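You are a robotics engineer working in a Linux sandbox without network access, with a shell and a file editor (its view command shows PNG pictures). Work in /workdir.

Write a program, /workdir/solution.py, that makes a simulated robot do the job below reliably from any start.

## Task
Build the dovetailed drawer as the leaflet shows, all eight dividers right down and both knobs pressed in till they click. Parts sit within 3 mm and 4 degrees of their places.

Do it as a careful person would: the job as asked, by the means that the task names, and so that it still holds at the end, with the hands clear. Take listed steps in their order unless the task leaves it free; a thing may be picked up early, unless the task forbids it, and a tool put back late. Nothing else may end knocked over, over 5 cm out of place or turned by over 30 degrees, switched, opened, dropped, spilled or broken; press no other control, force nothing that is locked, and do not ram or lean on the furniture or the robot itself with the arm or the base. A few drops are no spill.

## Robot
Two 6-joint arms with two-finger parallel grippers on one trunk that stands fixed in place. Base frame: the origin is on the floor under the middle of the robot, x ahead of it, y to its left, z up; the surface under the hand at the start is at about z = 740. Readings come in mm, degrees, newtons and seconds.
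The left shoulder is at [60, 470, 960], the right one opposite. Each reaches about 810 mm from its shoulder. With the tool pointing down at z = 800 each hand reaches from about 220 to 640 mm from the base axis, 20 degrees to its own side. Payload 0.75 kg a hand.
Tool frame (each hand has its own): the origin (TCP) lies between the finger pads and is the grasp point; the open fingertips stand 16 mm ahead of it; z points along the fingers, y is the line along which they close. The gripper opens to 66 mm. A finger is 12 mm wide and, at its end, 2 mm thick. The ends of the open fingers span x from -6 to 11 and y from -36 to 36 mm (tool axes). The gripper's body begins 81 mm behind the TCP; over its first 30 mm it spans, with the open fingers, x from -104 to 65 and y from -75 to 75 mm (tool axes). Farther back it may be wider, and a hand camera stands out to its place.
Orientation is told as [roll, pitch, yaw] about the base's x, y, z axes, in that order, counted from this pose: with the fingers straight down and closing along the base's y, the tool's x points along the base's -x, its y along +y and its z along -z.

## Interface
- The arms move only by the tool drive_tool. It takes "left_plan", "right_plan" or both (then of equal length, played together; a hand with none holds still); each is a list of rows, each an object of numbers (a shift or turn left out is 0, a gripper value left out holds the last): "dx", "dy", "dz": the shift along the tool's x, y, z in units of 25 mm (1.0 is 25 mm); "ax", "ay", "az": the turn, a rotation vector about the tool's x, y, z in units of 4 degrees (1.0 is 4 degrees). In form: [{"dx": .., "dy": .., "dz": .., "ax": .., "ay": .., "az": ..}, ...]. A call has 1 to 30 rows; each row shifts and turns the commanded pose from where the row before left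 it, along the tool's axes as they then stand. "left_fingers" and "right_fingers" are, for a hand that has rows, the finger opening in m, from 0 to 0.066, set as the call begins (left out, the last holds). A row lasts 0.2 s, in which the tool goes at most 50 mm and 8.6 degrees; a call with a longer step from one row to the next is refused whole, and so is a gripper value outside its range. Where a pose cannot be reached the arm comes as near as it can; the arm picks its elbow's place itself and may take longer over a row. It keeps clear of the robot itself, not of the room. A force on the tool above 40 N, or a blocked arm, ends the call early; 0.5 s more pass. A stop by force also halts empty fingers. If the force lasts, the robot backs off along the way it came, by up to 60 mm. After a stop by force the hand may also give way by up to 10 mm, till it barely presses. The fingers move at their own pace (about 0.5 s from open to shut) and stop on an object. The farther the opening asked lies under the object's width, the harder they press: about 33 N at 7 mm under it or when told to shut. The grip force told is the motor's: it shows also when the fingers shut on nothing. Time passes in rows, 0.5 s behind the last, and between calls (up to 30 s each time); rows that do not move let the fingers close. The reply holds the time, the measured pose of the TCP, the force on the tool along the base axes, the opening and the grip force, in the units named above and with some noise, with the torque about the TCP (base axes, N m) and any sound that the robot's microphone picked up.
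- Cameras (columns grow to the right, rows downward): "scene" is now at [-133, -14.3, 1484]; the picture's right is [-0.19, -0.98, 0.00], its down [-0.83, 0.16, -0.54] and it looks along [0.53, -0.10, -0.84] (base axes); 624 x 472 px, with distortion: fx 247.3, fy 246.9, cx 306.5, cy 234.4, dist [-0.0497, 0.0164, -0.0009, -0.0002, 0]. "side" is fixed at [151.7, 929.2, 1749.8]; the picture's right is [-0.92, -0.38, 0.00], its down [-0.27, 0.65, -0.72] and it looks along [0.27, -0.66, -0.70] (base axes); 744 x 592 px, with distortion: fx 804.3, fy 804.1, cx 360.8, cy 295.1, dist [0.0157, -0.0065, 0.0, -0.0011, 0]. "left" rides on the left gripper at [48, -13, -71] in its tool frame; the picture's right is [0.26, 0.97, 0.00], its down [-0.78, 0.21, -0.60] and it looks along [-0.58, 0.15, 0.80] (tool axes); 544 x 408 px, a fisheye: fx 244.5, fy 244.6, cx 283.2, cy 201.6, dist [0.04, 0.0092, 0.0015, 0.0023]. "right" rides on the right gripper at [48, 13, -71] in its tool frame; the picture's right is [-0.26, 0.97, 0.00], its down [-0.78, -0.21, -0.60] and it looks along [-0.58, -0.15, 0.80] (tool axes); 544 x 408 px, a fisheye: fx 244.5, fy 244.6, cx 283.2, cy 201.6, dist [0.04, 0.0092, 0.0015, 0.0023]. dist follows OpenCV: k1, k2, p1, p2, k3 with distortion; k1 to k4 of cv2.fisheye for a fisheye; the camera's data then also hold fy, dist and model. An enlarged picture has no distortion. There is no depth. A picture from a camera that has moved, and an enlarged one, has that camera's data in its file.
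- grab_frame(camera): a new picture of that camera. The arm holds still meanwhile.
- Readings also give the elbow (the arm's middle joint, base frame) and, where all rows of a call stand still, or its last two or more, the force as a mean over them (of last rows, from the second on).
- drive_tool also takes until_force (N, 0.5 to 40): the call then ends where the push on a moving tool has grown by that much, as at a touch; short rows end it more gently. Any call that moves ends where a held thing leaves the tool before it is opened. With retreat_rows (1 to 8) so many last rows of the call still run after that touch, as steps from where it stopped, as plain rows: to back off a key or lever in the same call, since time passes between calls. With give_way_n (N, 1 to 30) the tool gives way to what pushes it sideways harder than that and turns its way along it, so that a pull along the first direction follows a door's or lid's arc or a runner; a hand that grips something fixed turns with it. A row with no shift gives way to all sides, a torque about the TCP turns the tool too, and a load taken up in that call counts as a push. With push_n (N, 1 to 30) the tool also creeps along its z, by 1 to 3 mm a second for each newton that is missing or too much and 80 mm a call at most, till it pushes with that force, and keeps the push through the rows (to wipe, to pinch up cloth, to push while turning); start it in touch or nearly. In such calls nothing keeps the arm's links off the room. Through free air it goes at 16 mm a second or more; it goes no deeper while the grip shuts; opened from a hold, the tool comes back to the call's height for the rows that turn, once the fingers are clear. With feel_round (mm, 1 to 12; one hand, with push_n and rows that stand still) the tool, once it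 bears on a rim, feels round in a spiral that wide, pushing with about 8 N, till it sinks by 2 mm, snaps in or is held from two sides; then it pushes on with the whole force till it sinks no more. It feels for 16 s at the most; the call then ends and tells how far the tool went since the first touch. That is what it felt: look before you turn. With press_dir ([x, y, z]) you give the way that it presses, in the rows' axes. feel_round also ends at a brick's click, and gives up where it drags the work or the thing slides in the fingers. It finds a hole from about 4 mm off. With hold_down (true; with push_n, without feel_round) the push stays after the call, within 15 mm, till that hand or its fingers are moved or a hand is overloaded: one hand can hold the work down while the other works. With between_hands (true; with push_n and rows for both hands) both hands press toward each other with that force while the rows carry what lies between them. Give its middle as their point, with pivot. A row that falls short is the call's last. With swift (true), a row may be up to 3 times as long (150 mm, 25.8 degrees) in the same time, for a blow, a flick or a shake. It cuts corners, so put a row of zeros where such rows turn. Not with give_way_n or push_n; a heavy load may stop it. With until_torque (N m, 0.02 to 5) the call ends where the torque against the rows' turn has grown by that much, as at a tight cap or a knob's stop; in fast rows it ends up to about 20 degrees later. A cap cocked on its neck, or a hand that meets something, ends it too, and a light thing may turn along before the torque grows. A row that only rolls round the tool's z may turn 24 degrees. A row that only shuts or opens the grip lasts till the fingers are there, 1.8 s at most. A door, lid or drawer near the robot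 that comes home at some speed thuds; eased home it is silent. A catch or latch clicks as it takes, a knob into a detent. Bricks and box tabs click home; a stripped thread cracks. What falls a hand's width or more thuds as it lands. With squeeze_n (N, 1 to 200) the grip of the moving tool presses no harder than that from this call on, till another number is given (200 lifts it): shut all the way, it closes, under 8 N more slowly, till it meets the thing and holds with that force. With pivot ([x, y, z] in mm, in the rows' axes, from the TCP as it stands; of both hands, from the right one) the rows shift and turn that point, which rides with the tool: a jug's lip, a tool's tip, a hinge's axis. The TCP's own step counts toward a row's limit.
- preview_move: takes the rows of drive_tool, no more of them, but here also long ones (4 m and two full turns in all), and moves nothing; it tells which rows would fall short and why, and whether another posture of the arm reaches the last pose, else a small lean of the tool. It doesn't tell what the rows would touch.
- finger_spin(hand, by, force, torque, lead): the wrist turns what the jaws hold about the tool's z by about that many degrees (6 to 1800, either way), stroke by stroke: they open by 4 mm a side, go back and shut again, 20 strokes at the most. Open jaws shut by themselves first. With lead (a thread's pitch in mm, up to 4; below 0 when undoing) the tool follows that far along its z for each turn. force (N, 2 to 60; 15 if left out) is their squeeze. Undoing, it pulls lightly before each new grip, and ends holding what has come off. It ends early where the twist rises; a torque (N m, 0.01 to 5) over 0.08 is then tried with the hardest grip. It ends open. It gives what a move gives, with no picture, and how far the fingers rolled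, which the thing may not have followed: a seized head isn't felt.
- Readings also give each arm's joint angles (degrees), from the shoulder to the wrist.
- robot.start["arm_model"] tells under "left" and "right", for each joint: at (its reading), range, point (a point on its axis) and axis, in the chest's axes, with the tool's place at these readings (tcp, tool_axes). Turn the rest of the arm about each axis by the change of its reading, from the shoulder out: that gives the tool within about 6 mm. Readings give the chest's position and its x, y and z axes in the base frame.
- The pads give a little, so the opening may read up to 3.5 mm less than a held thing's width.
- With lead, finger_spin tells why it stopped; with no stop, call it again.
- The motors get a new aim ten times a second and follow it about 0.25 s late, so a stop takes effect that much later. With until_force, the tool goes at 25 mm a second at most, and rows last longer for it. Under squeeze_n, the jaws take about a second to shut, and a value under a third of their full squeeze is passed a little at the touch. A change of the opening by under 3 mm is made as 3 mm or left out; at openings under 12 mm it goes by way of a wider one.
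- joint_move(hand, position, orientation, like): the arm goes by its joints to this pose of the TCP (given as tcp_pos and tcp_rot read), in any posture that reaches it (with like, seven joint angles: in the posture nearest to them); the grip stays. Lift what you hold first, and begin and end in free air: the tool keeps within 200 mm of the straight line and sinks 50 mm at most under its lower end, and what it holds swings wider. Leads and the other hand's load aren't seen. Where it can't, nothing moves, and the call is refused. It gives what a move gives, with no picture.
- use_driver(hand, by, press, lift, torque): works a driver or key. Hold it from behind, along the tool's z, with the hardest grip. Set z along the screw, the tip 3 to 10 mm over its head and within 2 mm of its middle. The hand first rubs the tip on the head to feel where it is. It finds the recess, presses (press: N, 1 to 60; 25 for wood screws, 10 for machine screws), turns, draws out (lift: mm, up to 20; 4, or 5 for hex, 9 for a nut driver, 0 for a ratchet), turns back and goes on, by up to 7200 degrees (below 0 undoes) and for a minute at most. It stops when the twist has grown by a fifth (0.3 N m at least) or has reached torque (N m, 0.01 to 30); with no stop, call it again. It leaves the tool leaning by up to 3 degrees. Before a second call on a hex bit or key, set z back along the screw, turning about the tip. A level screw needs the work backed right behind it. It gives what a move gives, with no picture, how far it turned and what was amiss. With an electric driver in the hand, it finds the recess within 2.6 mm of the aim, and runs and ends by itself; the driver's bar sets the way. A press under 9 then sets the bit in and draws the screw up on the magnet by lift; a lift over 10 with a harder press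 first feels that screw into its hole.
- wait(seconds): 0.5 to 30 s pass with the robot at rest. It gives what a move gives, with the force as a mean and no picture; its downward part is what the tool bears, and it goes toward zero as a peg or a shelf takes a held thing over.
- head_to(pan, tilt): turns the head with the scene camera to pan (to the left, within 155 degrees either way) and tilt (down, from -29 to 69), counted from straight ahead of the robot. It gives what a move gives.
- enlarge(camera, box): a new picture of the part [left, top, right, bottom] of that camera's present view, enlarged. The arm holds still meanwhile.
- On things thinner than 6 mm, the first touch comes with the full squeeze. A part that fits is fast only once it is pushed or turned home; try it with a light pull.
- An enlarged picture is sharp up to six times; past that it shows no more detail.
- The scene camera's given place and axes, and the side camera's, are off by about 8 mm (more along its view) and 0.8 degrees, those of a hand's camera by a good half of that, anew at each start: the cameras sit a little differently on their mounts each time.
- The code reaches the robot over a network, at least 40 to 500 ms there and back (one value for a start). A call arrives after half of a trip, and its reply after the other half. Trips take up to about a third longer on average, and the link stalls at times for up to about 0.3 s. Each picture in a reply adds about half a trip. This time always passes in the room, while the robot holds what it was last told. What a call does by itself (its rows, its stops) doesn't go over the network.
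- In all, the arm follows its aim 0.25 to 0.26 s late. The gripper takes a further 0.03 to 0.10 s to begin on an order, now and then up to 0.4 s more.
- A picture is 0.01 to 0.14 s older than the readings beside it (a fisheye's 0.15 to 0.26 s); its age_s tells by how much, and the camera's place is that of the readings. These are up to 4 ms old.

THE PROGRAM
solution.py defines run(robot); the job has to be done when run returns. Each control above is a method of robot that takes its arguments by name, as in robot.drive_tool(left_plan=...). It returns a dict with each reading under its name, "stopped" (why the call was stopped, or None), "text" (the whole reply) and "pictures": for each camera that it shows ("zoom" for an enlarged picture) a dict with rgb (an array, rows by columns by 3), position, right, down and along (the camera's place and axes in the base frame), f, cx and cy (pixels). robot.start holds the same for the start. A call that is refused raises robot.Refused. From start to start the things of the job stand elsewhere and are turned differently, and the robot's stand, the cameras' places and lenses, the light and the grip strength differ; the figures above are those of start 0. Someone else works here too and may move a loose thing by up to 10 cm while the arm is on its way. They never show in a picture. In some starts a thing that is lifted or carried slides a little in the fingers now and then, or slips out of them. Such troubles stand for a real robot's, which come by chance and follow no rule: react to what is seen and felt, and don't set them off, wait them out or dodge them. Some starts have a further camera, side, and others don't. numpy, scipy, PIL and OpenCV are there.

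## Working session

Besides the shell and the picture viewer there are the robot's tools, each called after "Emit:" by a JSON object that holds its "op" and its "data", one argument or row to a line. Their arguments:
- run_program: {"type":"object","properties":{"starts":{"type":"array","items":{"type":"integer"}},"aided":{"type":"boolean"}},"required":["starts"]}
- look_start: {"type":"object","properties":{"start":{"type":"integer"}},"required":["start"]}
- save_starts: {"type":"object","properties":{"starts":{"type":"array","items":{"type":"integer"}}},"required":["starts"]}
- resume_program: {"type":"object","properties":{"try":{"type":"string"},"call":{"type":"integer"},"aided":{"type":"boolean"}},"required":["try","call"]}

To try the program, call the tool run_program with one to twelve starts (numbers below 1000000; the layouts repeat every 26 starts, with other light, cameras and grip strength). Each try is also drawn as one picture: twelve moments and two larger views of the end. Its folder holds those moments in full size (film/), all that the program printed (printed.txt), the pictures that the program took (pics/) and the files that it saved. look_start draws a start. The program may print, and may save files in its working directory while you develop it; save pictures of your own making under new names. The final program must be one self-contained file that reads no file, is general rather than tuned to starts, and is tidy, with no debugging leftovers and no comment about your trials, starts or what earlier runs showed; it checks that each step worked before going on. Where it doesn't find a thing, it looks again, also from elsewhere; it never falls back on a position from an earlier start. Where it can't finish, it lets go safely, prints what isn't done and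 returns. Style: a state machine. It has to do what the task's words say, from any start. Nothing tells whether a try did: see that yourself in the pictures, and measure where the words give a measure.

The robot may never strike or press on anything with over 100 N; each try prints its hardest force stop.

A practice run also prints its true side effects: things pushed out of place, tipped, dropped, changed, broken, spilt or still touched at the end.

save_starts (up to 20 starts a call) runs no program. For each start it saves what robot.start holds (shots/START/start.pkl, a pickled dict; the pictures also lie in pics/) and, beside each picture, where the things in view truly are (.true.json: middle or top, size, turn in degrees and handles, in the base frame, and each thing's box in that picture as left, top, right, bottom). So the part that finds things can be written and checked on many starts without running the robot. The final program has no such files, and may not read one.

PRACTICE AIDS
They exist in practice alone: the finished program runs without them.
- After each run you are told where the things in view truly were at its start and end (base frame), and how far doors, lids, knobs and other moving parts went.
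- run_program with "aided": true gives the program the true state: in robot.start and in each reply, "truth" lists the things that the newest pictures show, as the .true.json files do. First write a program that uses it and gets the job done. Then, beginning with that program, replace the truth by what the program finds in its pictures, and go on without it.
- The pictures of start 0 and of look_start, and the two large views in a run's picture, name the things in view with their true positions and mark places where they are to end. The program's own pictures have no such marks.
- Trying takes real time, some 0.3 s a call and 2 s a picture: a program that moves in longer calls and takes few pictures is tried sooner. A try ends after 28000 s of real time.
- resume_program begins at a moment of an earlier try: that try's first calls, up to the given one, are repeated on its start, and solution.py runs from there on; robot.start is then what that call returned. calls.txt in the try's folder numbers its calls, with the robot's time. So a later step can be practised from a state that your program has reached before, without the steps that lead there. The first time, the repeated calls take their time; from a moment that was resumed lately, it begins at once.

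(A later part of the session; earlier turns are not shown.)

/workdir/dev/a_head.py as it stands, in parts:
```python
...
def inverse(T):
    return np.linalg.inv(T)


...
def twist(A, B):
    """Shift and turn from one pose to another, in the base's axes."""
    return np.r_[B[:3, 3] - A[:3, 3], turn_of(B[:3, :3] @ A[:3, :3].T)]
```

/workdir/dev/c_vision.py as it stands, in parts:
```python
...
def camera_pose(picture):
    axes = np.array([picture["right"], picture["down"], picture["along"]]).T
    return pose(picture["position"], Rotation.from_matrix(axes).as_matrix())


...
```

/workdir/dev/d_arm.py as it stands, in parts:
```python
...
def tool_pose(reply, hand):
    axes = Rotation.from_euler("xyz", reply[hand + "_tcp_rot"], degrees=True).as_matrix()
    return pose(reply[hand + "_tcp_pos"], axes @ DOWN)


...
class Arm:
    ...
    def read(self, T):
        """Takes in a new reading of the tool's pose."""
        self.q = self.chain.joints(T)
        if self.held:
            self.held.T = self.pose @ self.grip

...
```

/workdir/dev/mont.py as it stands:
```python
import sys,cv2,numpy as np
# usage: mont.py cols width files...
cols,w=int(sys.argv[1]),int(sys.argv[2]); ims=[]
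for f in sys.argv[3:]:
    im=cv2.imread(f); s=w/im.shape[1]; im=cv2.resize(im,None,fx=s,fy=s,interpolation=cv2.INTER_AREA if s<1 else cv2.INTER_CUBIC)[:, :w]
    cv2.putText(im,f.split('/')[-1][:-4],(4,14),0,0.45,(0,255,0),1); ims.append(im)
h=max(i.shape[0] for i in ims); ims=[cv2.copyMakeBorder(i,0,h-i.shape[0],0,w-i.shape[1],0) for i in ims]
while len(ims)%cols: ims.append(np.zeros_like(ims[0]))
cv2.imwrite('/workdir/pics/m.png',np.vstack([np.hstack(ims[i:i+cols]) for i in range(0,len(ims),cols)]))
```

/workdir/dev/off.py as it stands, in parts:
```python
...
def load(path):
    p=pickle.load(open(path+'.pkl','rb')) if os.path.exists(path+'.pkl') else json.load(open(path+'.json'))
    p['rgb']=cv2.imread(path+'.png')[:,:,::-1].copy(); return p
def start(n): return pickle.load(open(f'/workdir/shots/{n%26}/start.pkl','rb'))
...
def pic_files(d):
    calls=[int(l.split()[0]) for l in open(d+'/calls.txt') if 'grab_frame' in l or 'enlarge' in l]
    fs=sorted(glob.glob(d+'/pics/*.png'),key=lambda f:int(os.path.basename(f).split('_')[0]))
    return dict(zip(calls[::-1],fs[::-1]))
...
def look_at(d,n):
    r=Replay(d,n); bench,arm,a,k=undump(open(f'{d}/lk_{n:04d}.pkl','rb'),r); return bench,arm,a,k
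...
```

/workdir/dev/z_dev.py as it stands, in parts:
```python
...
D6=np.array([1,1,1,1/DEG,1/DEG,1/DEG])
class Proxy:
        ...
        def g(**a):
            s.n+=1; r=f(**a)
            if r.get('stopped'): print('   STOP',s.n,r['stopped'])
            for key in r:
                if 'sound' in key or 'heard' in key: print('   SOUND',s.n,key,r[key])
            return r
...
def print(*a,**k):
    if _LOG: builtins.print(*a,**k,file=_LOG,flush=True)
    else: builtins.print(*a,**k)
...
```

Emit:
{"op": "run_program", "data": {
  "starts": [0,1,2,3]
}}

```text
start 0: the program ran to its end; ended at 268 s after 138 calls; force stops 0; side effects: drawer back is still touched; picture: runs/030_start0/film.png
truly, at the start (base frame, mm): oak drawer bottom middle [594.0, -27.0, 745.0], turned -17.0 degrees; dovetailed side middle [572.0, 128.0, 768.0], turned -108.0 degrees; dovetailed side middle [576.0, -176.0, 768.0], turned 85.0 degrees; ash back board middle [518.0, 373.0, 768.0], turned -25.0 degrees; walnut face board middle [606.0, -478.0, 768.0], turned -169.0 degrees; long divider middle [526.0, 263.0, 767.0], turned 0.0 degrees; long divider middle [526.0, 228.0, 767.0], turned 0.0 degrees; long divider middle [525.0, 193.0, 767.0], turned 0.0 degrees; short divider middle [563.0, -266.0, 767.0], turned -2.0 degrees; short divider middle [562.0, -301.0, 767.0], turned -2.0 degrees; short divider middle [561.0, -336.0, 767.0], turned -2.0 degrees; short divider middle [560.0, -371.0, 767.0], turned -2.0 degrees; short divider middle [559.0, -406.0, 767.0], turned -2.0 degrees; turned knob middle [714.0, -283.0, 760.0], turned -72.0 degrees; turned knob middle [732.0, -340.0, 760.0], turned -72.0 degrees; wide grooved holder middle [561.0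, -336.0, 749.0], turned -92.0 degrees
truly, at the end (base frame, mm): oak drawer bottom middle [375.0, -12.0, 745.0], turned 0.0 degrees; dovetailed side middle [252.0, -12.0, 768.0], turned 1.0 degrees; dovetailed side middle [496.0, -13.0, 768.0], turned 180.0 degrees; ash back board middle [342.0, 571.0, 1022.0], turned 21.0 degrees; walnut face board middle [606.0, -478.0, 768.0], turned -169.0 degrees; long divider middle [526.0, 263.0, 767.0], turned 0.0 degrees; long divider middle [526.0, 228.0, 767.0], turned 0.0 degrees; long divider middle [525.0, 193.0, 767.0], turned 0.0 degrees; short divider middle [563.0, -266.0, 767.0], turned -2.0 degrees; short divider middle [562.0, -301.0, 767.0], turned -2.0 degrees; short divider middle [561.0, -336.0, 767.0], turned -2.0 degrees; short divider middle [560.0, -371.0, 767.0], turned -2.0 degrees; short divider middle [559.0, -406.0, 767.0], turned -2.0 degrees; turned knob middle [714.0, -283.0, 760.0], turned -72.0 degrees; turned knob middle [732.0, -340.0, 760.0], turned -72.0 degrees; wide grooved holder middle [561.0, -336.0, 749.0], turned -92.0 degrees
e=first or group is not self.built)
  File "solution.py", line 1054, in find
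    for guess in [last] * known + top.search(members, 60):
                                  ~~~~~~~~~~^^^^^^^^^^^^^
  File "solution.py", line 1007, in search
    score += layer[facing, i:i + self.size[0], j:j + self.size[1]]
ValueError: operands could not be broadcast together with shapes (305,660) (304,660) (305,660) 

END real 283 left 12 troubles [0, 0, 3]

start 1: the program ran to its end; ended at 1171 s after 611 calls; force stops 0; side effects: none; picture: runs/030_start1/film.png
truly, at the start (base frame, mm): oak drawer bottom middle [398.0, -32.0, 745.0], turned 52.0 degrees; dovetailed side middle [460.0, 146.0, 768.0], turned -95.0 degrees; dovetailed side middle [543.0, -220.0, 768.0], turned 90.0 degrees; ash back board middle [581.0, 349.0, 768.0], turned -174.0 degrees; walnut face board middle [472.0, -500.0, 768.0], turned -164.0 degrees; long divider middle [478.0, 278.0, 767.0], turned 6.0 degrees; long divider middle [482.0, 243.0, 767.0], turned 6.0 degrees; long divider middle [486.0, 208.0, 767.0], turned 6.0 degrees; short divider middle [483.0, -272.0, 767.0], turned -5.0 degrees; short divider middle [481.0, -307.0, 767.0], turned -5.0 degrees; short divider middle [478.0, -341.0, 767.0], turned -5.0 degrees; short divider middle [475.0, -376.0, 767.0], turned -5.0 degrees; short divider middle [472.0, -411.0, 767.0], turned -5.0 degrees; turned knob middle [623.0, -334.0, 760.0], turned -88.0 degrees; turned knob middle [625.0, -394.0, 760.0], turned -88.0 degrees; wide grooved holder middle [478.0, -341.0, 749.0], turned -95.0 degrees
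truly, at the end (base frame, mm): oak drawer bottom middle [362.0, -16.0, 745.0], turned 2.0 degrees; dovetailed side middle [241.0, -20.0, 768.0], turned 2.0 degrees; dovetailed side middle [483.0, -12.0, 768.0], turned -178.0 degrees; ash back board middle [360.0, 68.0, 768.0], turned -178.0 degrees; walnut face board middle [365.0, -101.0, 768.0], turned 2.0 degrees; long divider middle [362.0, -16.0, 770.0], turned 2.0 degrees; long divider middle [361.0, 23.0, 770.0], turned 2.0 degrees; long divider middle [364.0, -55.0, 770.0], turned 2.0 degrees; short divider middle [441.0, -14.0, 770.0], turned 92.0 degrees; short divider middle [401.0, -15.0, 770.0], turned 92.0 degrees; short divider middle [362.0, -16.0, 770.0], turned 92.0 degrees; short divider middle [323.0, -17.0, 770.0], turned 92.0 degrees; short divider middle [284.0, -18.0, 770.0], turned 92.0 degrees; turned knob middle [307.0, -119.0, 768.0], turned 2.0 degrees; turned knob middle [425.0, -116.0, 768.0], turned 2.0 degrees; wide grooved holder middle [477.0, -343.0, 749.0], turned -95.0 degrees
END real 1243 left 0 troubles [2, 0, 2, 2, 0, 0, 0, 0, 0, 0, 0, 0, 0, 0]

start 2: the program ran to its end; ended at 248 s after 135 calls; force stops 0; side effects: drawer bottom is still touched; drawer back is still touched; picture: runs/030_start2/film.png
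truly, at the start (base frame, mm): oak drawer bottom middle [516.0, -18.0, 745.0], turned -25.0 degrees; dovetailed side middle [486.0, 143.0, 768.0], turned -85.0 degrees; dovetailed side middle [556.0, -177.0, 768.0], turned 102.0 degrees; ash back board middle [538.0, 375.0, 768.0], turned -2.0 degrees; walnut face board middle [524.0, -502.0, 768.0], turned 172.0 degrees; long divider middle [447.0, 299.0, 767.0], turned -8.0 degrees; long divider middle [442.0, 265.0, 767.0], turned -8.0 degrees; long divider middle [437.0, 230.0, 767.0], turned -8.0 degrees; short divider middle [484.0, -269.0, 767.0], turned 12.0 degrees; short divider middle [492.0, -303.0, 767.0], turned 12.0 degrees; short divider middle [499.0, -338.0, 767.0], turned 12.0 degrees; short divider middle [506.0, -372.0, 767.0], turned 12.0 degrees; short divider middle [513.0, -406.0, 767.0], turned 12.0 degrees; turned knob middle [770.0, -309.0, 760.0], turned -88.0 degrees; turned knob middle [772.0, -369.0, 760.0], turned -88.0 degrees; narrow grooved holder middle [442.0, 265.0, 749.0], turned -98.0 degrees
truly, at the end (base frame, mm): oak drawer bottom middle [279.0, 621.0, 969.0], turned -161.0 degrees; dovetailed side middle [391.0, 662.0, 1000.0], turned -160.0 degrees; dovetailed side middle [161.0, 582.0, 983.0], turned 20.0 degrees; ash back board middle [301.0, 543.0, 1017.0], turned 20.0 degrees; walnut face board middle [524.0, -502.0, 768.0], turned 172.0 degrees; long divider middle [447.0, 299.0, 767.0], turned -8.0 degrees; long divider middle [442.0, 265.0, 767.0], turned -8.0 degrees; long divider middle [437.0, 230.0, 767.0], turned -8.0 degrees; short divider middle [484.0, -269.0, 767.0], turned 12.0 degrees; short divider middle [492.0, -303.0, 767.0], turned 12.0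 degrees; short divider middle [499.0, -338.0, 767.0], turned 12.0 degrees; short divider middle [506.0, -372.0, 767.0], turned 12.0 degrees; short divider middle [513.0, -406.0, 767.0], turned 12.0 degrees; turned knob middle [770.0, -309.0, 760.0], turned -88.0 degrees; turned knob middle [772.0, -369.0, 760.0], turned -88.0 degrees; wide grooved holder middle [499.0, -338.0, 749.0], turned -78.0 degrees
e=first or group is not self.built)
  File "solution.py", line 1054, in find
    for guess in [last] * known + top.search(members, 60):
                                  ~~~~~~~~~~^^^^^^^^^^^^^
  File "solution.py", line 1007, in search
    score += layer[facing, i:i + self.size[0], j:j + self.size[1]]
ValueError: operands could not be broadcast together with shapes (305,660) (304,660) (305,660) 

END real 267 left 12 troubles [0, 0, 3]

start 3: the program ran to its end; ended at 230 s after 125 calls; force stops 0; side effects: drawer side1 is still touched; picture: runs/030_start3/film.png
truly, at the start (base frame, mm): oak drawer bottom middle [451.0, 14.0, 745.0], turned 51.0 degrees; dovetailed side middle [591.0, 219.0, 768.0], turned -86.0 degrees; dovetailed side middle [472.0, -167.0, 768.0], turned 93.0 degrees; ash back board middle [581.0, 496.0, 768.0], turned 127.0 degrees; walnut face board middle [500.0, -448.0, 768.0], turned -174.0 degrees; long divider middle [585.0, 339.0, 767.0], turned 2.0 degrees; long divider middle [586.0, 304.0, 767.0], turned 2.0 degrees; long divider middle [588.0, 269.0, 767.0], turned 2.0 degrees; short divider middle [447.0, -229.0, 767.0], turned 2.0 degrees; short divider middle [448.0, -264.0, 767.0], turned 2.0 degrees; short divider middle [449.0, -299.0, 767.0], turned 2.0 degrees; short divider middle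 [450.0, -334.0, 767.0], turned 2.0 degrees; short divider middle [451.0, -369.0, 767.0], turned 2.0 degrees; turned knob middle [581.0, -279.0, 760.0], turned -91.0 degrees; turned knob middle [580.0, -339.0, 760.0], turned -91.0 degrees; wide grooved holder middle [449.0, -299.0, 749.0], turned -88.0 degrees
truly, at the end (base frame, mm): oak drawer bottom middle [373.0, 11.0, 745.0], turned 5.0 degrees; dovetailed side middle [493.0, 21.0, 768.0], turned -175.0 degrees; dovetailed side middle [332.0, -566.0, 1022.0], turned -110.0 degrees; ash back board middle [581.0, 496.0, 768.0], turned 127.0 degrees; walnut face board middle [500.0, -448.0, 768.0], turned -174.0 degrees; long divider middle [585.0, 339.0, 767.0], turned 2.0 degrees; long divider middle [586.0, 304.0, 767.0], turned 2.0 degrees; long divider middle [588.0, 269.0, 767.0], turned 2.0 degrees; short divider middle [447.0, -229.0, 767.0], turned 2.0 degrees; short divider middle [448.0, -264.0, 767.0], turned 2.0 degrees; short divider middle [449.0, -299.0, 767.0], turned 2.0 degrees; short divider middle [450.0, -334.0, 767.0], turned 2.0 degrees; short divider middle [451.0, -369.0, 767.0], turned 2.0 degrees; turned knob middle [581.0, -279.0, 760.0], turned -91.0 degrees; turned knob middle [580.0, -339.0, 760.0], turned -91.0 degrees; wide grooved holder middle [449.0, -299.0, 749.0], turned -88.0 degrees
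e=first or group is not self.built)
  File "solution.py", line 1054, in find
    for guess in [last] * known + top.search(members, 60):
                                  ~~~~~~~~~~^^^^^^^^^^^^^
  File "solution.py", line 1007, in search
    score += layer[facing, i:i + self.size[0], j:j + self.size[1]]
ValueError: operands could not be broadcast together with shapes (305,660) (304,660) (305,660) 

END real 250 left 13 troubles [0, 3]
```

```bash
cd /workdir; f(){ grep -v "^\[.*\(choose\|release\)" $1 | cut -c1-175 | sed 's/  */ /g'; }; f runs/030_start0/log.txt | sed -n '/slide_board/,$p' | head -48; echo; f runs/030_start2/log.txt | sed -n '/slide_board/,$p' | head -42
```

```text
[97] slide_board the back t=200 real=219
 move 98 l 3 miss [ 0.0 0.6 -0.6 -0.0 0.1 0.1] F [ 2.0 -2.0 3.0] w 15.7 off [ 0.1 -7.5 64.4 0.0 -0.1 0.1]
 look 98 corr [-0.2 1.2 -0.3 -0.0 0.0 -0.0] sup 0.69 0.82 part 0.69/670 grip [-0.1 -0.0 -0.0 -0.0 0.1 0.0] off [ 0.3 -8.7 64.2 0.1 -0.1 -0.0] 3s
 move 101 l 7 miss [-0.6 -1.1 -1.1 -0.1 0.0 0.0] F [-6.0 6.0 0.0] w 15.7 off [ 0.6 -2.3 56.9 0.1 -0.0 0.0]
 move 102 l 8 miss [-0.5 1.3 -0.8 0.0 0.2 0.0] F [-9.0 12.0 -1.0] w 15.7 off [ 0.7 -4.8 57.2 -0.0 -0.2 0.0]
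 move 103 l 8 miss [-0.2 0.1 0.5 -0.1 0.0 0.1] F [-10.0 13.0 -0.0] w 15.7 off [ 0.2 -3.5 58.6 0.1 -0.0 0.1]
 move 104 l 7 miss [ 0.7 0.2 3.1 -0.1 -0.2 0.4] F [-10.0 12.0 3.0] w 15.7 off [-0.8 -1.0 52.0 0.1 0.2 0.4]
 look 104 corr [-0.0 0.8 -0.6 -0.0 -0.1 0.0] sup 0.64 0.73 part 0.69/653 grip [-0.4 -0.0 0.1 -0.1 1.9 -0.1] off [ 1.3 -2.0 50.7 0.2 2.3 0.6] 3s
the back: it stands on the tails
[106] recover the back t=215 real=233
 move 107 l 7 miss [ 0.9 1.4 -3.1 0.3 0.2 -0.0] F [-1.0 1.0 -9.0] w 15.7 off [ 0.6 -3.6 82.5 -0.1 2.0 0.5]
[108] bring the back t=220 real=236
 move 109 l 5 miss [-0.0 -0.5 0.0 -0.0 -0.3 -0.2] F [-9.0 10.0 -1.0] w 15.7 off [-0.2 -9.5 79.9 0.0 0.3 -0.2]
 look 109 corr [-0.3 0.8 0.0 -0.0 0.1 -0.1] sup 0.67 0.81 part 0.68/677 grip [ 0.1 0.0 -0.1 0.0 0.1 -0.0] off [ -3.3 -10.1 80.1 0.0 0.2 -0.3] 3s
[111] slide_board the back t=222 real=241
 move 112 l 3 miss [ 0.7 0.2 -0.5 0.0 0.2 0.1] F [ 2.0 -1.0 4.0] w 15.7 off [-0.5 -7.2 64.6 -0.0 -0.2 0.1]
 look 112 corr [-0.4 1.0 -0.2 -0.1 -0.0 -0.1] sup 0.69 0.82 part 0.69/678 grip [-0.1 -0.0 0.1 0.0 0.1 0.0] off [-0.0 -8.1 64.2 0.1 -0.1 0.1] 2s
 move 115 l 7 miss [-0.1 -0.7 0.0 0.0 0.2 0.1] F [-9.0 10.0 1.0] w 15.7 off [ 0.2 -2.8 58.1 -0.0 -0.2 0.1]
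 move 116 l 8 miss [-0.0 0.4 -0.5 0.1 0.1 0.2] F [-11.0 13.0 0.0] w 15.7 off [ 0.1 -4.0 57.5 -0.1 -0.1 0.2]
 move 117 l 7 miss [ 1.0 -0.2 1.5 0.1 -0.1 0.3] F [-7.0 9.0 2.0] w 15.7 off [-1.1 -0.8 50.5 -0.1 0.1 0.3]
 look 117 corr [-0.3 0.9 -0.2 -0.1 0.1 -0.0] sup 0.64 0.62 part 0.69/662 grip [-0.5 0.0 0.3 -0.0 2.4 -0.1] off [-1.6 -1.5 49.4 0.0 2.4 0.4] 3s
the back: it stands on the tails
[119] recover the back t=234 real=253
 move 120 l 7 miss [-0.1 1.2 -3.1 0.4 0.1 -0.2] F [-1.0 2.0 -9.0] w 15.7 off [-1.5 -3.1 82.7 -0.4 2.3 0.2]
[121] bring the back t=239 real=255
 move 122 l 5 miss [-0.5 2.1 -2.2 0.5 0.2 0.1] F [-2.0 1.0 1.0] w 15.7 off [ 0.7 -12.4 77.9 -0.4 -0.2 0.1]
 look 122 corr [-0.3 0.9 -0.4 -0.0 -0.1 -0.1] sup 0.66 0.81 part 0.69/683 grip [ 0.0 -0.0 -0.1 0.0 0.0 0.0] off [ 0.6 -13.1 77.6 -0.4 -0.1 0.1] 2s
[124] slide_board the back t=241 real=259
 move 125 l 3 miss [ 0.0 0.8 -0.0 0.1 0.1 0.0] F [-1.0 0.0 2.0] w 15.7 off [ 0.0 -7.9 65.0 -0.1 -0.1 0.0]
 look 125 corr [-0.5 0.8 -0.4 -0.1 -0.1 -0.0] sup 0.67 0.82 part 0.70/682 grip [-0.0 0.0 0.1 0.0 0.0 -0.0] off [ 0.6 -8.6 64.5 -0.1 -0.0 0.0] 2s
 move 128 l 7 miss [ 0.0 -0.3 -0.4 -0.2 -0.1 -0.0] F [-11.0 13.0 -1.0] w 15.7 off [-0.1 -3.1 57.5 0.2 0.1 -0.0]
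 move 129 l 7 miss [ 1.1 -0.5 2.6 -0.3 -0.1 -0.0] F [-8.0 10.0 3.0] w 15.7 off [-1.2 -0.3 51.6 0.3 0.1 -0.0]
 look 129 corr [-0.4 0.8 -0.2 -0.1 -0.1 -0.0] sup 0.63 0.82 part 0.70/689 grip [ 0.5 -0.1 -0.4 -0.0 -1.8 0.5] off [-0.5 -1.4 52.4 0.4 -1.7 -0.5] 3s
the back: it stands on the tails
[131] recover the back t=251 real=269
 move 132 l 6 miss [-0.2 0.1 -2.8 0.2 0.2 0.1] F [-1.0 2.0 -9.0] w 15.7 off [-0.2 -1.6 81.4 0.1 -1.9 -0.4]
[133] survey the back t=255 real=272
 move 135 l 45 miss [-0.8 -0.1 -0.4 0.2 0.1 0.1] F [-6.0 -3.0 -4.0] w 15.7 off [ 34.5 -500.2 253.7 3.2 0.4 -159.3]
Traceback (most recent call last):
 File "solution.py", line 1803, in run
 try: state=b.step(state) if hasattr(b,'step') else state()
 ~~~~~~^^^^^^^
 File "solution.py", line 1434, in step
 return state()
 File "solution.py", line 1501, in survey
 self.bench.survey()
 ~~~~~~~~~~~~~~~~~^^
 File "solution.py", line 1165, in survey

[100] slide_board the back t=193 real=210
 move 101 l 3 miss [-0.7 0.1 -1.0 -0.0 -0.3 -0.2] F [ 1.0 -0.0 3.0] w 15.7 off [ 0.5 -7.0 64.2 0.0 0.3 -0.2]
 look 101 corr [-0.4 -0.6 -0.6 0.0 -0.2 0.1] sup 0.73 0.86 part 0.77/401 grip [-0.1 0.0 0.1 0.0 0.1 -0.0] off [ 0.7 -6.5 63.6 -0.0 0.6 -0.1] 2s
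 move 104 l 7 miss [ 0.9 -0.5 0.2 0.2 0.2 0.1] F [-7.0 12.0 -0.0] w 15.7 off [-0.8 -3.2 58.1 -0.2 -0.2 0.1]
 move 105 l 8 miss [-0.9 -0.2 -1.8 -0.1 0.0 0.1] F [-8.0 11.0 1.0] w 15.7 off [ 0.9 -3.3 56.2 0.1 -0.0 0.1]
 move 106 l 8 miss [-0.1 0.4 0.3 -0.2 -0.0 -0.1] F [-6.0 9.0 1.0] w 15.7 off [ 0.0 -3.7 58.3 0.2 0.0 -0.1]
 move 107 l 7 miss [ 1.3 0.1 1.5 -0.4 -0.3 0.3] F [-4.0 8.0 1.0] w 15.7 off [-1.5 -0.9 50.6 0.4 0.3 0.3]
 look 107 corr [-0.6 -0.7 -0.7 0.0 -0.2 -0.0] sup 0.72 0.86 part 0.77/392 grip [ 0.7 0.0 -0.2 0.3 -2.7 0.1] off [-0.1 -0.4 49.2 0.1 -2.2 0.1] 3s
the back: it stands on the tails
[109] recover the back t=206 real=224
 move 110 l 7 miss [-0.6 -0.6 -2.6 0.4 0.1 -0.5] F [ 0.0 1.0 -8.0] w 15.7 off [ 0.6 0.1 82.7 -0.3 -2.3 -0.3]
[111] bring the back t=211 real=226
 move 112 l 5 miss [ 0.5 0.6 -2.6 0.2 0.3 -0.0] F [ 9.0 -13.0 -4.0] w 15.7 off [ -0.3 -10.8 77.3 -0.2 -0.3 -0.0]
 look 112 corr [-0.6 -0.5 -0.8 0.1 -0.2 0.0] sup 0.70 0.87 part 0.77/390 grip [ 0.0 -0.0 0.0 0.0 -0.3 0.0] off [ 1.0 -10.2 76.4 -0.3 -0.4 -0.1] 2s
[114] slide_board the back t=213 real=230
 move 115 l 3 miss [ 0.2 1.6 -0.7 0.3 0.1 0.0] F [-0.0 2.0 2.0] w 15.7 off [-0.0 -8.9 64.3 -0.3 -0.1 0.0]
 look 115 corr [-0.5 -0.5 -1.0 0.1 -0.3 0.1] sup 0.74 0.87 part 0.78/385 grip [-0.1 0.0 0.1 0.0 0.0 -0.0] off [ 0.2 -8.4 63.3 -0.4 0.2 0.1] 3s
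 move 118 l 7 miss [ 0.3 -0.5 0.8 -0.1 0.1 0.2] F [-7.0 11.0 1.0] w 15.7 off [-0.3 -3.0 58.7 0.1 -0.1 0.2]
 move 119 l 7 miss [ 0.3 -0.6 3.4 -0.1 -0.1 0.1] F [-7.0 15.0 5.0] w 15.7 off [-0.4 -0.4 52.5 0.1 0.1 0.1]
 look 119 corr [-0.1 -0.6 -1.0 0.1 -0.2 0.1] sup 0.73 0.78 part 0.78/385 grip [ 0.2 -0.0 -0.0 0.0 -0.2 0.1] off [ 0.3 -0.6 51.5 -0.1 0.1 0.0] 2s
 move 122 l 5 miss [ 0.1 -1.7 3.7 -0.5 -0.4 -0.1] F [ 2.0 -3.0 5.0] w 15.7 off [-0.5 -1.2 33.9 0.5 0.4 -0.1]
 move 123 l 7 miss [ 3.0 -2.6 12.7 -0.8 -0.9 -0.0] F [-1.0 4.0 19.0] w 15.7 off [-3.8 -0.1 18.1 0.8 0.9 -0.0]
the back: it sticks on the way down
[123] recover the back t=227 real=243
 move 124 l 13 miss [ -2.7 2.6 -11.1 1.4 0.9 -0.0] F [ 1.0 1.0 -13.0] w 15.7 off [-0.3 -3.8 70.9 -0.6 0.1 -0.1]
[125] bring the back t=231 real=247
 move 126 l 5 miss [ -2.5 3.5 -10.6 1.2 1.0 0.0] F [ 9.0 -15.0 -9.0] w 15.7 off [ 3.3 -14.4 69.0 -1.2 -1.0 0.0]
 look 126 FAILED the bottom is not where it should be
the back: the bottom is not where it should be
[128] recover the back t=233 real=251
 move 129 l 2 miss [-1.3 2.7 -9.8 1.1 0.7 -0.1] F [ -0.0 0.0 -12.0] w 15.7 off [ 5.6 -17.5 72.0 -2.3 -1.4 -0.0]
[130] survey the back t=236 real=253
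 move 132 l 44 miss [ 0.2 -1.6 -2.7 -0.6 0.2 -0.3] F [ -9.0 -4.0 -11.0] w 15.7 off [ 68.9 -475.3 250.6 -3.8 0.5 -160.2]
Traceback (most recent call last):
 File "solution.py", line 1803, in run
 try: state=b.step(state) if hasattr(b,'step') else state()
 ~~~~~~^^^^^^^
 File "solution.py", line 1434, in step
 return state()
 File "solution.py", line 1501, in survey
 self.bench.survey()
 ~~~~~~~~~~~~~~~~~^^
```

```bash
cd /workdir; f(){ grep -v "^\[.*\(choose\|release\)" $1 | cut -c1-175 | sed 's/  */ /g'; }; f runs/030_start3/log.txt | sed -n '/push_side/,$p' | head -75
```

```text
[52] push_side the far side t=102 real=132
 move 53 l 8 miss [-0.4 1.3 -2.9 0.4 -0.1 -0.1] F [-2.0 2.0 2.0] w 11.3 off [ 1.6 -15.7 6.0 -0.1 -0.4 -0.1]
 look 53 corr [ 0.7 -1.0 -0.5 -0.1 0.2 0.0] sup 0.77 0.79 part 0.81/556 grip [ 0.2 0.0 -0.0 0.0 0.2 -0.1] off [ 0.2 -16.4 5.7 0.1 -0.1 0.1] 3s
 move 56 l 6 miss [ 0.6 1.1 -1.6 0.1 0.2 0.1] F [ 17.0 -13.0 -5.0] w 11.3 off [ 1.2 -11.6 0.4 0.2 -0.1 0.1]
 move 57 l 7 miss [ 0.3 0.1 -0.2 0.0 -0.2 0.0] F [ 17.0 -15.0 -5.0] w 11.3 off [ 0.1 -11.5 1.8 -0.2 -0.0 0.0]
 move 58 l 3 miss [ 0.2 0.1 0.5 0.0 -0.2 0.0] F [ 17.0 -14.0 -5.0] w 11.3 off [ 0.1 -9.3 -0.7 -0.2 0.0 0.0]
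 move 59 l 8 miss [ 2.4 0.4 0.1 -0.2 -0.2 0.0] F [ 17.0 -13.0 -5.0] w 11.3 off [ 0.1 2.4 -1.0 -0.2 0.2 0.0]
 look 59 corr [ 0.7 -0.5 0.7 -0.1 0.0 0.2] sup 0.80 0.77 part 0.80/473 grip [-0.2 0.0 0.0 0.1 -0.3 0.1] off [-0.3 -0.4 -0.4 -0.3 -0.0 -0.1] 3s
 move 63 l 5 miss [-0.1 -1.2 1.7 -0.4 -0.3 0.0] F [-1.0 -1.0 -6.0] w 34.4 
[63] check the far side t=120 real=154
 look 63 corr [ 0.7 -0.2 -0.1 0.1 -0.0 0.1] sup 0.75 0.79 part 0.79/692 2s
checked [-0.1 0.2 -0.1 -0.0 0.1 -0.1] [ 0.0 -0.3]
[65] reach the near side t=120 real=157
 grasp right tilt 0 at 20 open 34/34 cost 0.4
 move 66 l 27 miss [-0.0 -1.5 1.5 -0.1 -0.3 0.1] F [ 2.0 -0.0 -5.0] w 34.4 
 move 68 r 45 miss [ 0.1 0.9 0.8 0.2 0.0 -0.1] F [-11.0 -7.0 1.0] w 34.0 
 look 69 corr [17.5 -5.4 -0.5 -5.4 -2.1 3.4] sup 0.75 0.76 part 0.77/753 3s
[71] take the near side t=140 real=170
 move 72 r 3 miss [ 0.1 0.1 0.6 -0.3 -0.1 0.2] F [15.0 10.0 -3.0] w 34.0 
 look 72 corr [-0.9 -0.1 -1.4 0.3 -0.1 0.1] sup 0.76 part 0.84/387 2s
 move 74 r 5 miss [-0.4 -0.1 0.5 -0.1 -0.1 0.3] F [ 1.0 0.0 4.0] w 34.0 
 move 76 r 7 miss [-0.1 -0.4 -0.6 -0.1 -0.1 -0.3] F [ 1.0 -1.0 -8.0] w 11.3 off [179.3 229.8 79.7 -0.1 -0.5 88.3]
 look 76 corr [-0.2 -0.3 -0.7 -0.1 -0.1 -0.0] sup 0.73 part 0.72/382 grip [ 1.2 -0.2 0.6 0.2 -0.4 -0.0] off [180.0 231.3 78.5 -0.2 -0.2 88.0] 1s
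[77] bring the near side t=150 real=177
 move 78 r 26 miss [ 1.2 -0.6 0.0 -0.1 -0.2 -0.2] F [-3.0 -9.0 0.0] w 11.3 off [ 0.8 -18.7 80.0 0.2 -0.2 -0.2]
 look 78 corr [ 4.0 -1.1 2.1 -0.3 -1.7 0.4] sup 0.69 0.63 part 0.73/660 grip [-0.2 -0.0 0.0 0.1 0.0 0.1] off [ 2.2 -13.6 82.0 1.9 -0.6 0.2] 2s
[80] push_side the near side t=156 real=183
 move 81 r 8 miss [-0.6 -0.4 -0.5 -0.2 0.2 -0.1] F [ 0.0 4.0 4.0] w 11.3 off [ 0.5 -16.8 8.5 -0.2 -0.2 -0.1]
 look 81 corr [-1.5 -0.4 -0.2 -0.3 -0.1 0.1] sup 0.73 0.74 part 0.69/632 grip [ 0.0 -0.0 0.1 -0.0 0.1 0.0] off [ 0.7 -17.7 8.1 -0.2 -0.5 -0.0] 2s
 move 84 r 6 miss [-0.2 0.3 0.3 0.1 -0.1 0.1] F [ -5.0 -11.0 3.0] w 11.3 off [ -0.4 -11.2 2.4 0.1 0.1 0.1]
 move 85 r 3 miss [-0.2 1.0 1.1 0.2 -0.1 0.1] F [ -4.0 -11.0 4.0] w 11.3 off [-1.2 -9.1 -0.0 0.1 0.2 0.1]
 move 86 r 8 miss [-3.7 2.4 1.0 0.5 0.1 0.1] F [ -7.0 -14.0 4.0] w 11.3 off [-3.1 1.4 -0.0 -0.0 0.5 0.1]
 look 86 corr [-0.9 0.6 0.3 -0.1 -0.1 -0.0] sup 0.72 0.78 part 0.70/635 grip [-0.1 -0.1 -0.0 -0.6 0.6 0.2] off [-1.9 -5.8 0.1 -0.5 -0.2 -0.3] 2s
the near side: it is not home on the tongue
[88] recover the near side t=167 real=194
 move 89 r 7 miss [ 1.6 1.0 0.9 0.2 -0.1 0.1] F [ 6.0 12.0 -4.0] w 11.3 off [ -3.0 -20.1 1.0 -0.4 0.1 -0.2]
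 move 90 r 14 miss [ 0.1 -0.4 -2.9 -0.1 0.1 0.1] F [-1.0 -1.0 -7.0] w 11.3 off [ -2.5 -20.2 77.2 -0.4 -0.1 -0.1]
[91] bring the near side t=176 real=199
 move 92 r 5 miss [ 0.5 -0.1 -1.1 -0.2 -0.1 0.2] F [ 6.0 14.0 -3.0] w 11.3 off [ 0.3 -19.5 78.8 0.1 -0.2 0.2]
 look 92 corr [-0.4 -0.5 0.2 0.2 -0.2 -0.1] sup 0.70 0.65 part 0.74/666 grip [-0.1 0.0 0.1 0.2 0.3 -0.2] off [ 0.6 -21.1 79.0 0.5 -0.3 0.3] 2s
[94] push_side the near side t=178 real=203
 move 95 r 8 miss [ 0.1 -0.5 -0.1 -0.1 0.0 -0.0] F [-0.0 1.0 4.0] w 11.3 off [ 0.6 -16.0 8.8 -0.0 -0.1 -0.0]
 look 95 corr [-0.9 0.3 0.2 -0.1 -0.1 0.1] sup 0.74 0.76 part 0.70/626 grip [ 0.1 -0.0 0.0 0.0 -0.1 -0.0] off [ 0.3 -16.5 9.0 0.1 -0.1 0.1] 2s
 move 98 r 6 miss [-0.2 0.2 0.2 0.1 -0.1 0.2] F [ -5.0 -10.0 3.0] w 11.3 off [ -0.3 -11.2 2.2 0.1 0.0 0.2]
 move 99 r 3 miss [-1.6 0.7 2.5 0.2 0.0 0.2] F [ -6.0 -12.0 7.0] w 11.3 off [ -1.0 -10.6 1.4 -0.0 0.2 0.2]
 move 100 r 8 miss [-3.7 4.1 2.5 0.3 0.1 0.2] F [ -8.0 -13.0 5.0] w 11.3 off [-4.6 1.5 1.4 -0.1 0.3 0.2]
 look 100 corr [-0.6 0.4 0.1 -0.1 -0.2 -0.0] sup 0.77 0.78 part 0.73/627 grip [ 0.0 -0.1 -0.1 -0.4 0.2 0.1] off [-2.3 -6.5 1.5 -0.3 -0.0 -0.2] 2s
the near side: it is not home on the tongue
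[102] recover the near side t=189 real=214
 move 103 r 7 miss [ 1.7 0.8 0.7 0.1 -0.1 -0.1] F [ 6.0 12.0 -4.0] w 11.3 off [ -3.2 -20.7 2.3 -0.3 0.1 -0.3]
 move 104 r 14 miss [-0.1 0.4 -2.5 -0.2 0.2 0.2] F [ 0.0 -1.0 -8.0] w 11.3 off [ -3.4 -20.9 77.7 -0.5 -0.1 -0.1]
[105] bring the near side t=197 real=219
 move 106 r 5 miss [-0.6 -0.3 -1.3 -0.1 -0.0 0.1] F [ 5.0 15.0 -3.0] w 11.3 off [ 0.4 -20.7 78.7 0.0 -0.1 0.1]
 look 106 corr [-0.1 -0.1 0.0 0.1 -0.2 -0.1] sup 0.70 0.63 part 0.73/664 grip [-0.2 0.0 0.2 0.3 0.2 -0.1] off [ 0.2 -21.5 78.5 0.5 -0.2 0.1] 2s
[108] push_side the near side t=199 real=223
 move 109 r 8 miss [-0.7 0.7 1.1 0.2 0.1 0.0] F [ 1.0 2.0 3.0] w 11.3 off [ -0.9 -16.8 10.1 -0.1 0.2 0.0]
 look 109 corr [-0.7 0.3 -0.2 -0.1 -0.1 0.1] sup 0.75 0.78 part 0.71/625 grip [ 0.1 0.0 -0.0 0.1 -0.0 -0.0] off [ -1.3 -17.1 9.9 0.1 0.1 0.1] 2s
 move 112 r 6 miss [-0.6 1.0 0.5 -0.2 0.1 0.1] F [-5.0 -9.0 3.0] w 11.3 off [ -0.9 -11.7 2.4 -0.1 -0.1 0.1]
 move 113 r 7 miss [-0.0 -1.0 -0.3 -0.1 0.1 0.1] F [ -5.0 -10.0 2.0] w 11.3 off [ 1.0 -11.2 1.7 -0.1 -0.1 0.1]
 move 114 r 7 miss [ 0.6 0.4 0.2 0.2 -0.0 -0.2] F [ -5.0 -10.0 2.0] w 11.3 off [ -0.5 -10.3 2.2 0.0 0.2 -0.2]
 move 115 r 3 miss [-0.3 2.0 3.0 0.3 -0.0 -0.2] F [ -4.0 -11.0 7.0] w 11.3 off [-2.2 -9.1 1.9 0.0 0.2 -0.2]
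 move 116 r 8 miss [-3.9 3.7 2.8 0.7 0.1 -0.0] F [ -9.0 -12.0 5.0] w 11.3 off [-4.6 1.3 1.8 -0.1 0.7 -0.0]
 look 116 corr [-0.5 0.4 -0.1 -0.1 -0.0 -0.0] sup 0.77 0.79 part 0.73/632 grip [-0.1 -0.1 -0.0 -0.3 0.5 0.1] off [-2.6 -6.1 1.5 -0.4 0.0 -0.2] 2s
the near side: it is not home on the tongue
[118] recover the near side t=215 real=237
 move 119 r 7 miss [ 1.8 0.4 0.7 0.0 -0.1 -0.3] F [ 6.0 13.0 -3.0] w 11.3 off [ -2.9 -20.1 2.3 -0.3 0.1 -0.6]
 move 120 r 14 miss [ 0.8 0.2 -2.6 0.2 -0.2 -0.2] F [-1.0 -1.0 -8.0] w 11.3 off [ -3.1 -19.0 77.6 -0.0 0.2 -0.8]
[121] survey the near side t=223 real=242
 move 122 r 27 miss [-0.1 0.6 0.1 0.0 -0.1 0.1] F [-8.0 4.0 -7.0] w 11.3 off [ 566.3 36.4 250.9 -1.7 -0.2 -114.2]
Traceback (most recent call last):
 File "solution.py", line 1803, in run
 try: state=b.step(state) if hasattr(b,'step') else state()
 ~~~~~~^^^^^^^
 File "solution.py", line 1434, in step
 return state()
```

```bash
cd /workdir; cat > /tmp/mt.py <<'P'
exec(open('/workdir/dev/off.py').read())
for d in sys.argv[1:]:
    out={'left':[],'right':[]}
    for f in sorted(glob.glob(d+'/lk_*.pkl'))[:60]:
        n=int(f[-8:-4]); bench,arm,a,k=look_at(d,n)
        p=load(pic_files(d)[n+1][:-4])
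        M=inverse(tool_pose(bench.rig.reply,arm.hand))@camera_pose(p)
        out[arm.hand].append(twist(np.eye(4),M@inverse(arm.given_mount))*D6); g=arm.given_mount
        if len(out[arm.hand])==1: print(arm.hand,g[:3,3],g[:3,2]*100)
    for h in out:
        if out[h]: print(d,h,len(out[h]),np.median(out[h],0),np.std(out[h],0))
P
python /tmp/mt.py runs/030_start{0,1,2,3}; python - <<'P'
exec(open('/workdir/dev/off.py').read())
for n in range(8):
    s=start(n)
    for h in ('left','right'):
        M=inverse(tool_pose(s,h))@camera_pose(s['pictures'][h]); print(n,h,M[:3,3],M[:3,2]*100,M[:3,0]*100)
P
```

```text
left [ 48.13 -12.24 -71.46] [-57.65  15.31  80.27]
right [ 48.42  12.23 -70.45] [-57.68 -15.19  80.26]
runs/030_start0 left 21 [-0.21 -0.39  0.15 -0.04 -0.01  0.04] [ 0.33  0.40  0.19  0.03  0.04  0.03]
runs/030_start0 right 7 [-0.54  0.53 -0.14  0.06 -0.00 -0.02] [ 0.39  0.52  0.31  0.03  0.03  0.04]
left [ 48.32 -13.18 -71.20] [-57.76  15.29  80.19]
right [ 47.80  12.96 -70.90] [-57.75 -15.19  80.22]
runs/030_start1 left 22 [-0.11  0.06 -0.17  0.01  0.03 -0.08] [ 0.34  0.38  0.32  0.03  0.03  0.04]
runs/030_start1 right 38 [ 0.36 -0.44  0.30  0.08  0.02 -0.01] [ 0.31  0.20  0.17  0.03  0.05  0.03]
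left [ 48.60 -13.06 -71.60] [-57.84  15.41  80.11]
right [ 46.88  12.52 -69.06] [-57.85 -15.17  80.14]
runs/030_start2 left 19 [-0.60  0.39  0.40  0.03  0.19 -0.04] [ 0.18  0.39  0.27  0.06  0.09  0.03]
runs/030_start2 right 7 [ 0.34  0.14 -0.09  0.01  0.14  0.00] [ 0.12  0.19  0.11  0.06  0.06  0.03]
left [ 47.58 -12.48 -71.36] [-57.70  15.35  80.22]
right [ 48.34  12.51 -70.89] [-57.74 -15.24  80.21]
runs/030_start3 left 10 [ 0.59 -0.48  0.00  0.04  0.04  0.01] [ 0.51  0.49  0.17  0.05  0.08  0.05]
runs/030_start3 right 12 [-0.20  0.38  0.33  0.01  0.05  0.01] [ 0.13  0.14  0.20  0.03  0.03  0.02]
0 left [ 48.13 -12.24 -71.46] [-57.65  15.31  80.27] [ 25.73  96.63   0.05]
0 right [ 48.42  12.23 -70.45] [-57.68 -15.19  80.26] [-25.59  96.67  -0.10]
1 left [ 48.32 -13.18 -71.20] [-57.76  15.29  80.19] [25.54 96.68 -0.04]
1 right [ 47.80  12.96 -70.90] [-57.75 -15.19  80.22] [-25.59  96.67  -0.11]
2 left [ 48.60 -13.06 -71.60] [-57.84  15.41  80.11] [25.74 96.63 -0.00]
2 right [ 46.88  12.52 -69.06] [-57.85 -15.17  80.14] [-25.41  96.72  -0.03]
3 left [ 47.58 -12.48 -71.36] [-57.70  15.35  80.22] [25.62 96.66 -0.07]
3 right [ 48.34  12.51 -70.89] [-57.74 -15.24  80.21] [-25.55  96.68  -0.02]
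4 left [ 47.87 -12.96 -71.18] [-57.73  15.19  80.23] [ 25.46  96.71   0.01]
4 right [ 47.77  12.84 -71.01] [-57.59 -15.32  80.30] [-25.74  96.63  -0.03]
5 left [ 47.50 -13.06 -71.40] [-57.51  15.50  80.33] [25.81 96.61 -0.17]
5 right [ 48.37  12.94 -70.60] [-57.56 -15.21  80.35] [-25.49  96.70   0.05]
6 left [ 48.12 -13.38 -71.20] [-57.72  15.22  80.23] [ 25.53  96.69   0.03]
6 right [ 48.27  13.04 -70.91] [-57.61 -15.36  80.28] [-25.59  96.67   0.13]
7 left [ 48.52 -12.89 -71.29] [-57.68  15.25  80.26] [ 25.57  96.68   0.01]
7 right [ 48.07  12.67 -70.58] [-57.58 -15.28  80.32] [-25.69  96.64  -0.03]
```

```bash
cd /workdir/runs/030_start3; python ../../dev/mont.py 1 1400 L_0086.jpg L_0100.jpg
```

```text
(no output)
```

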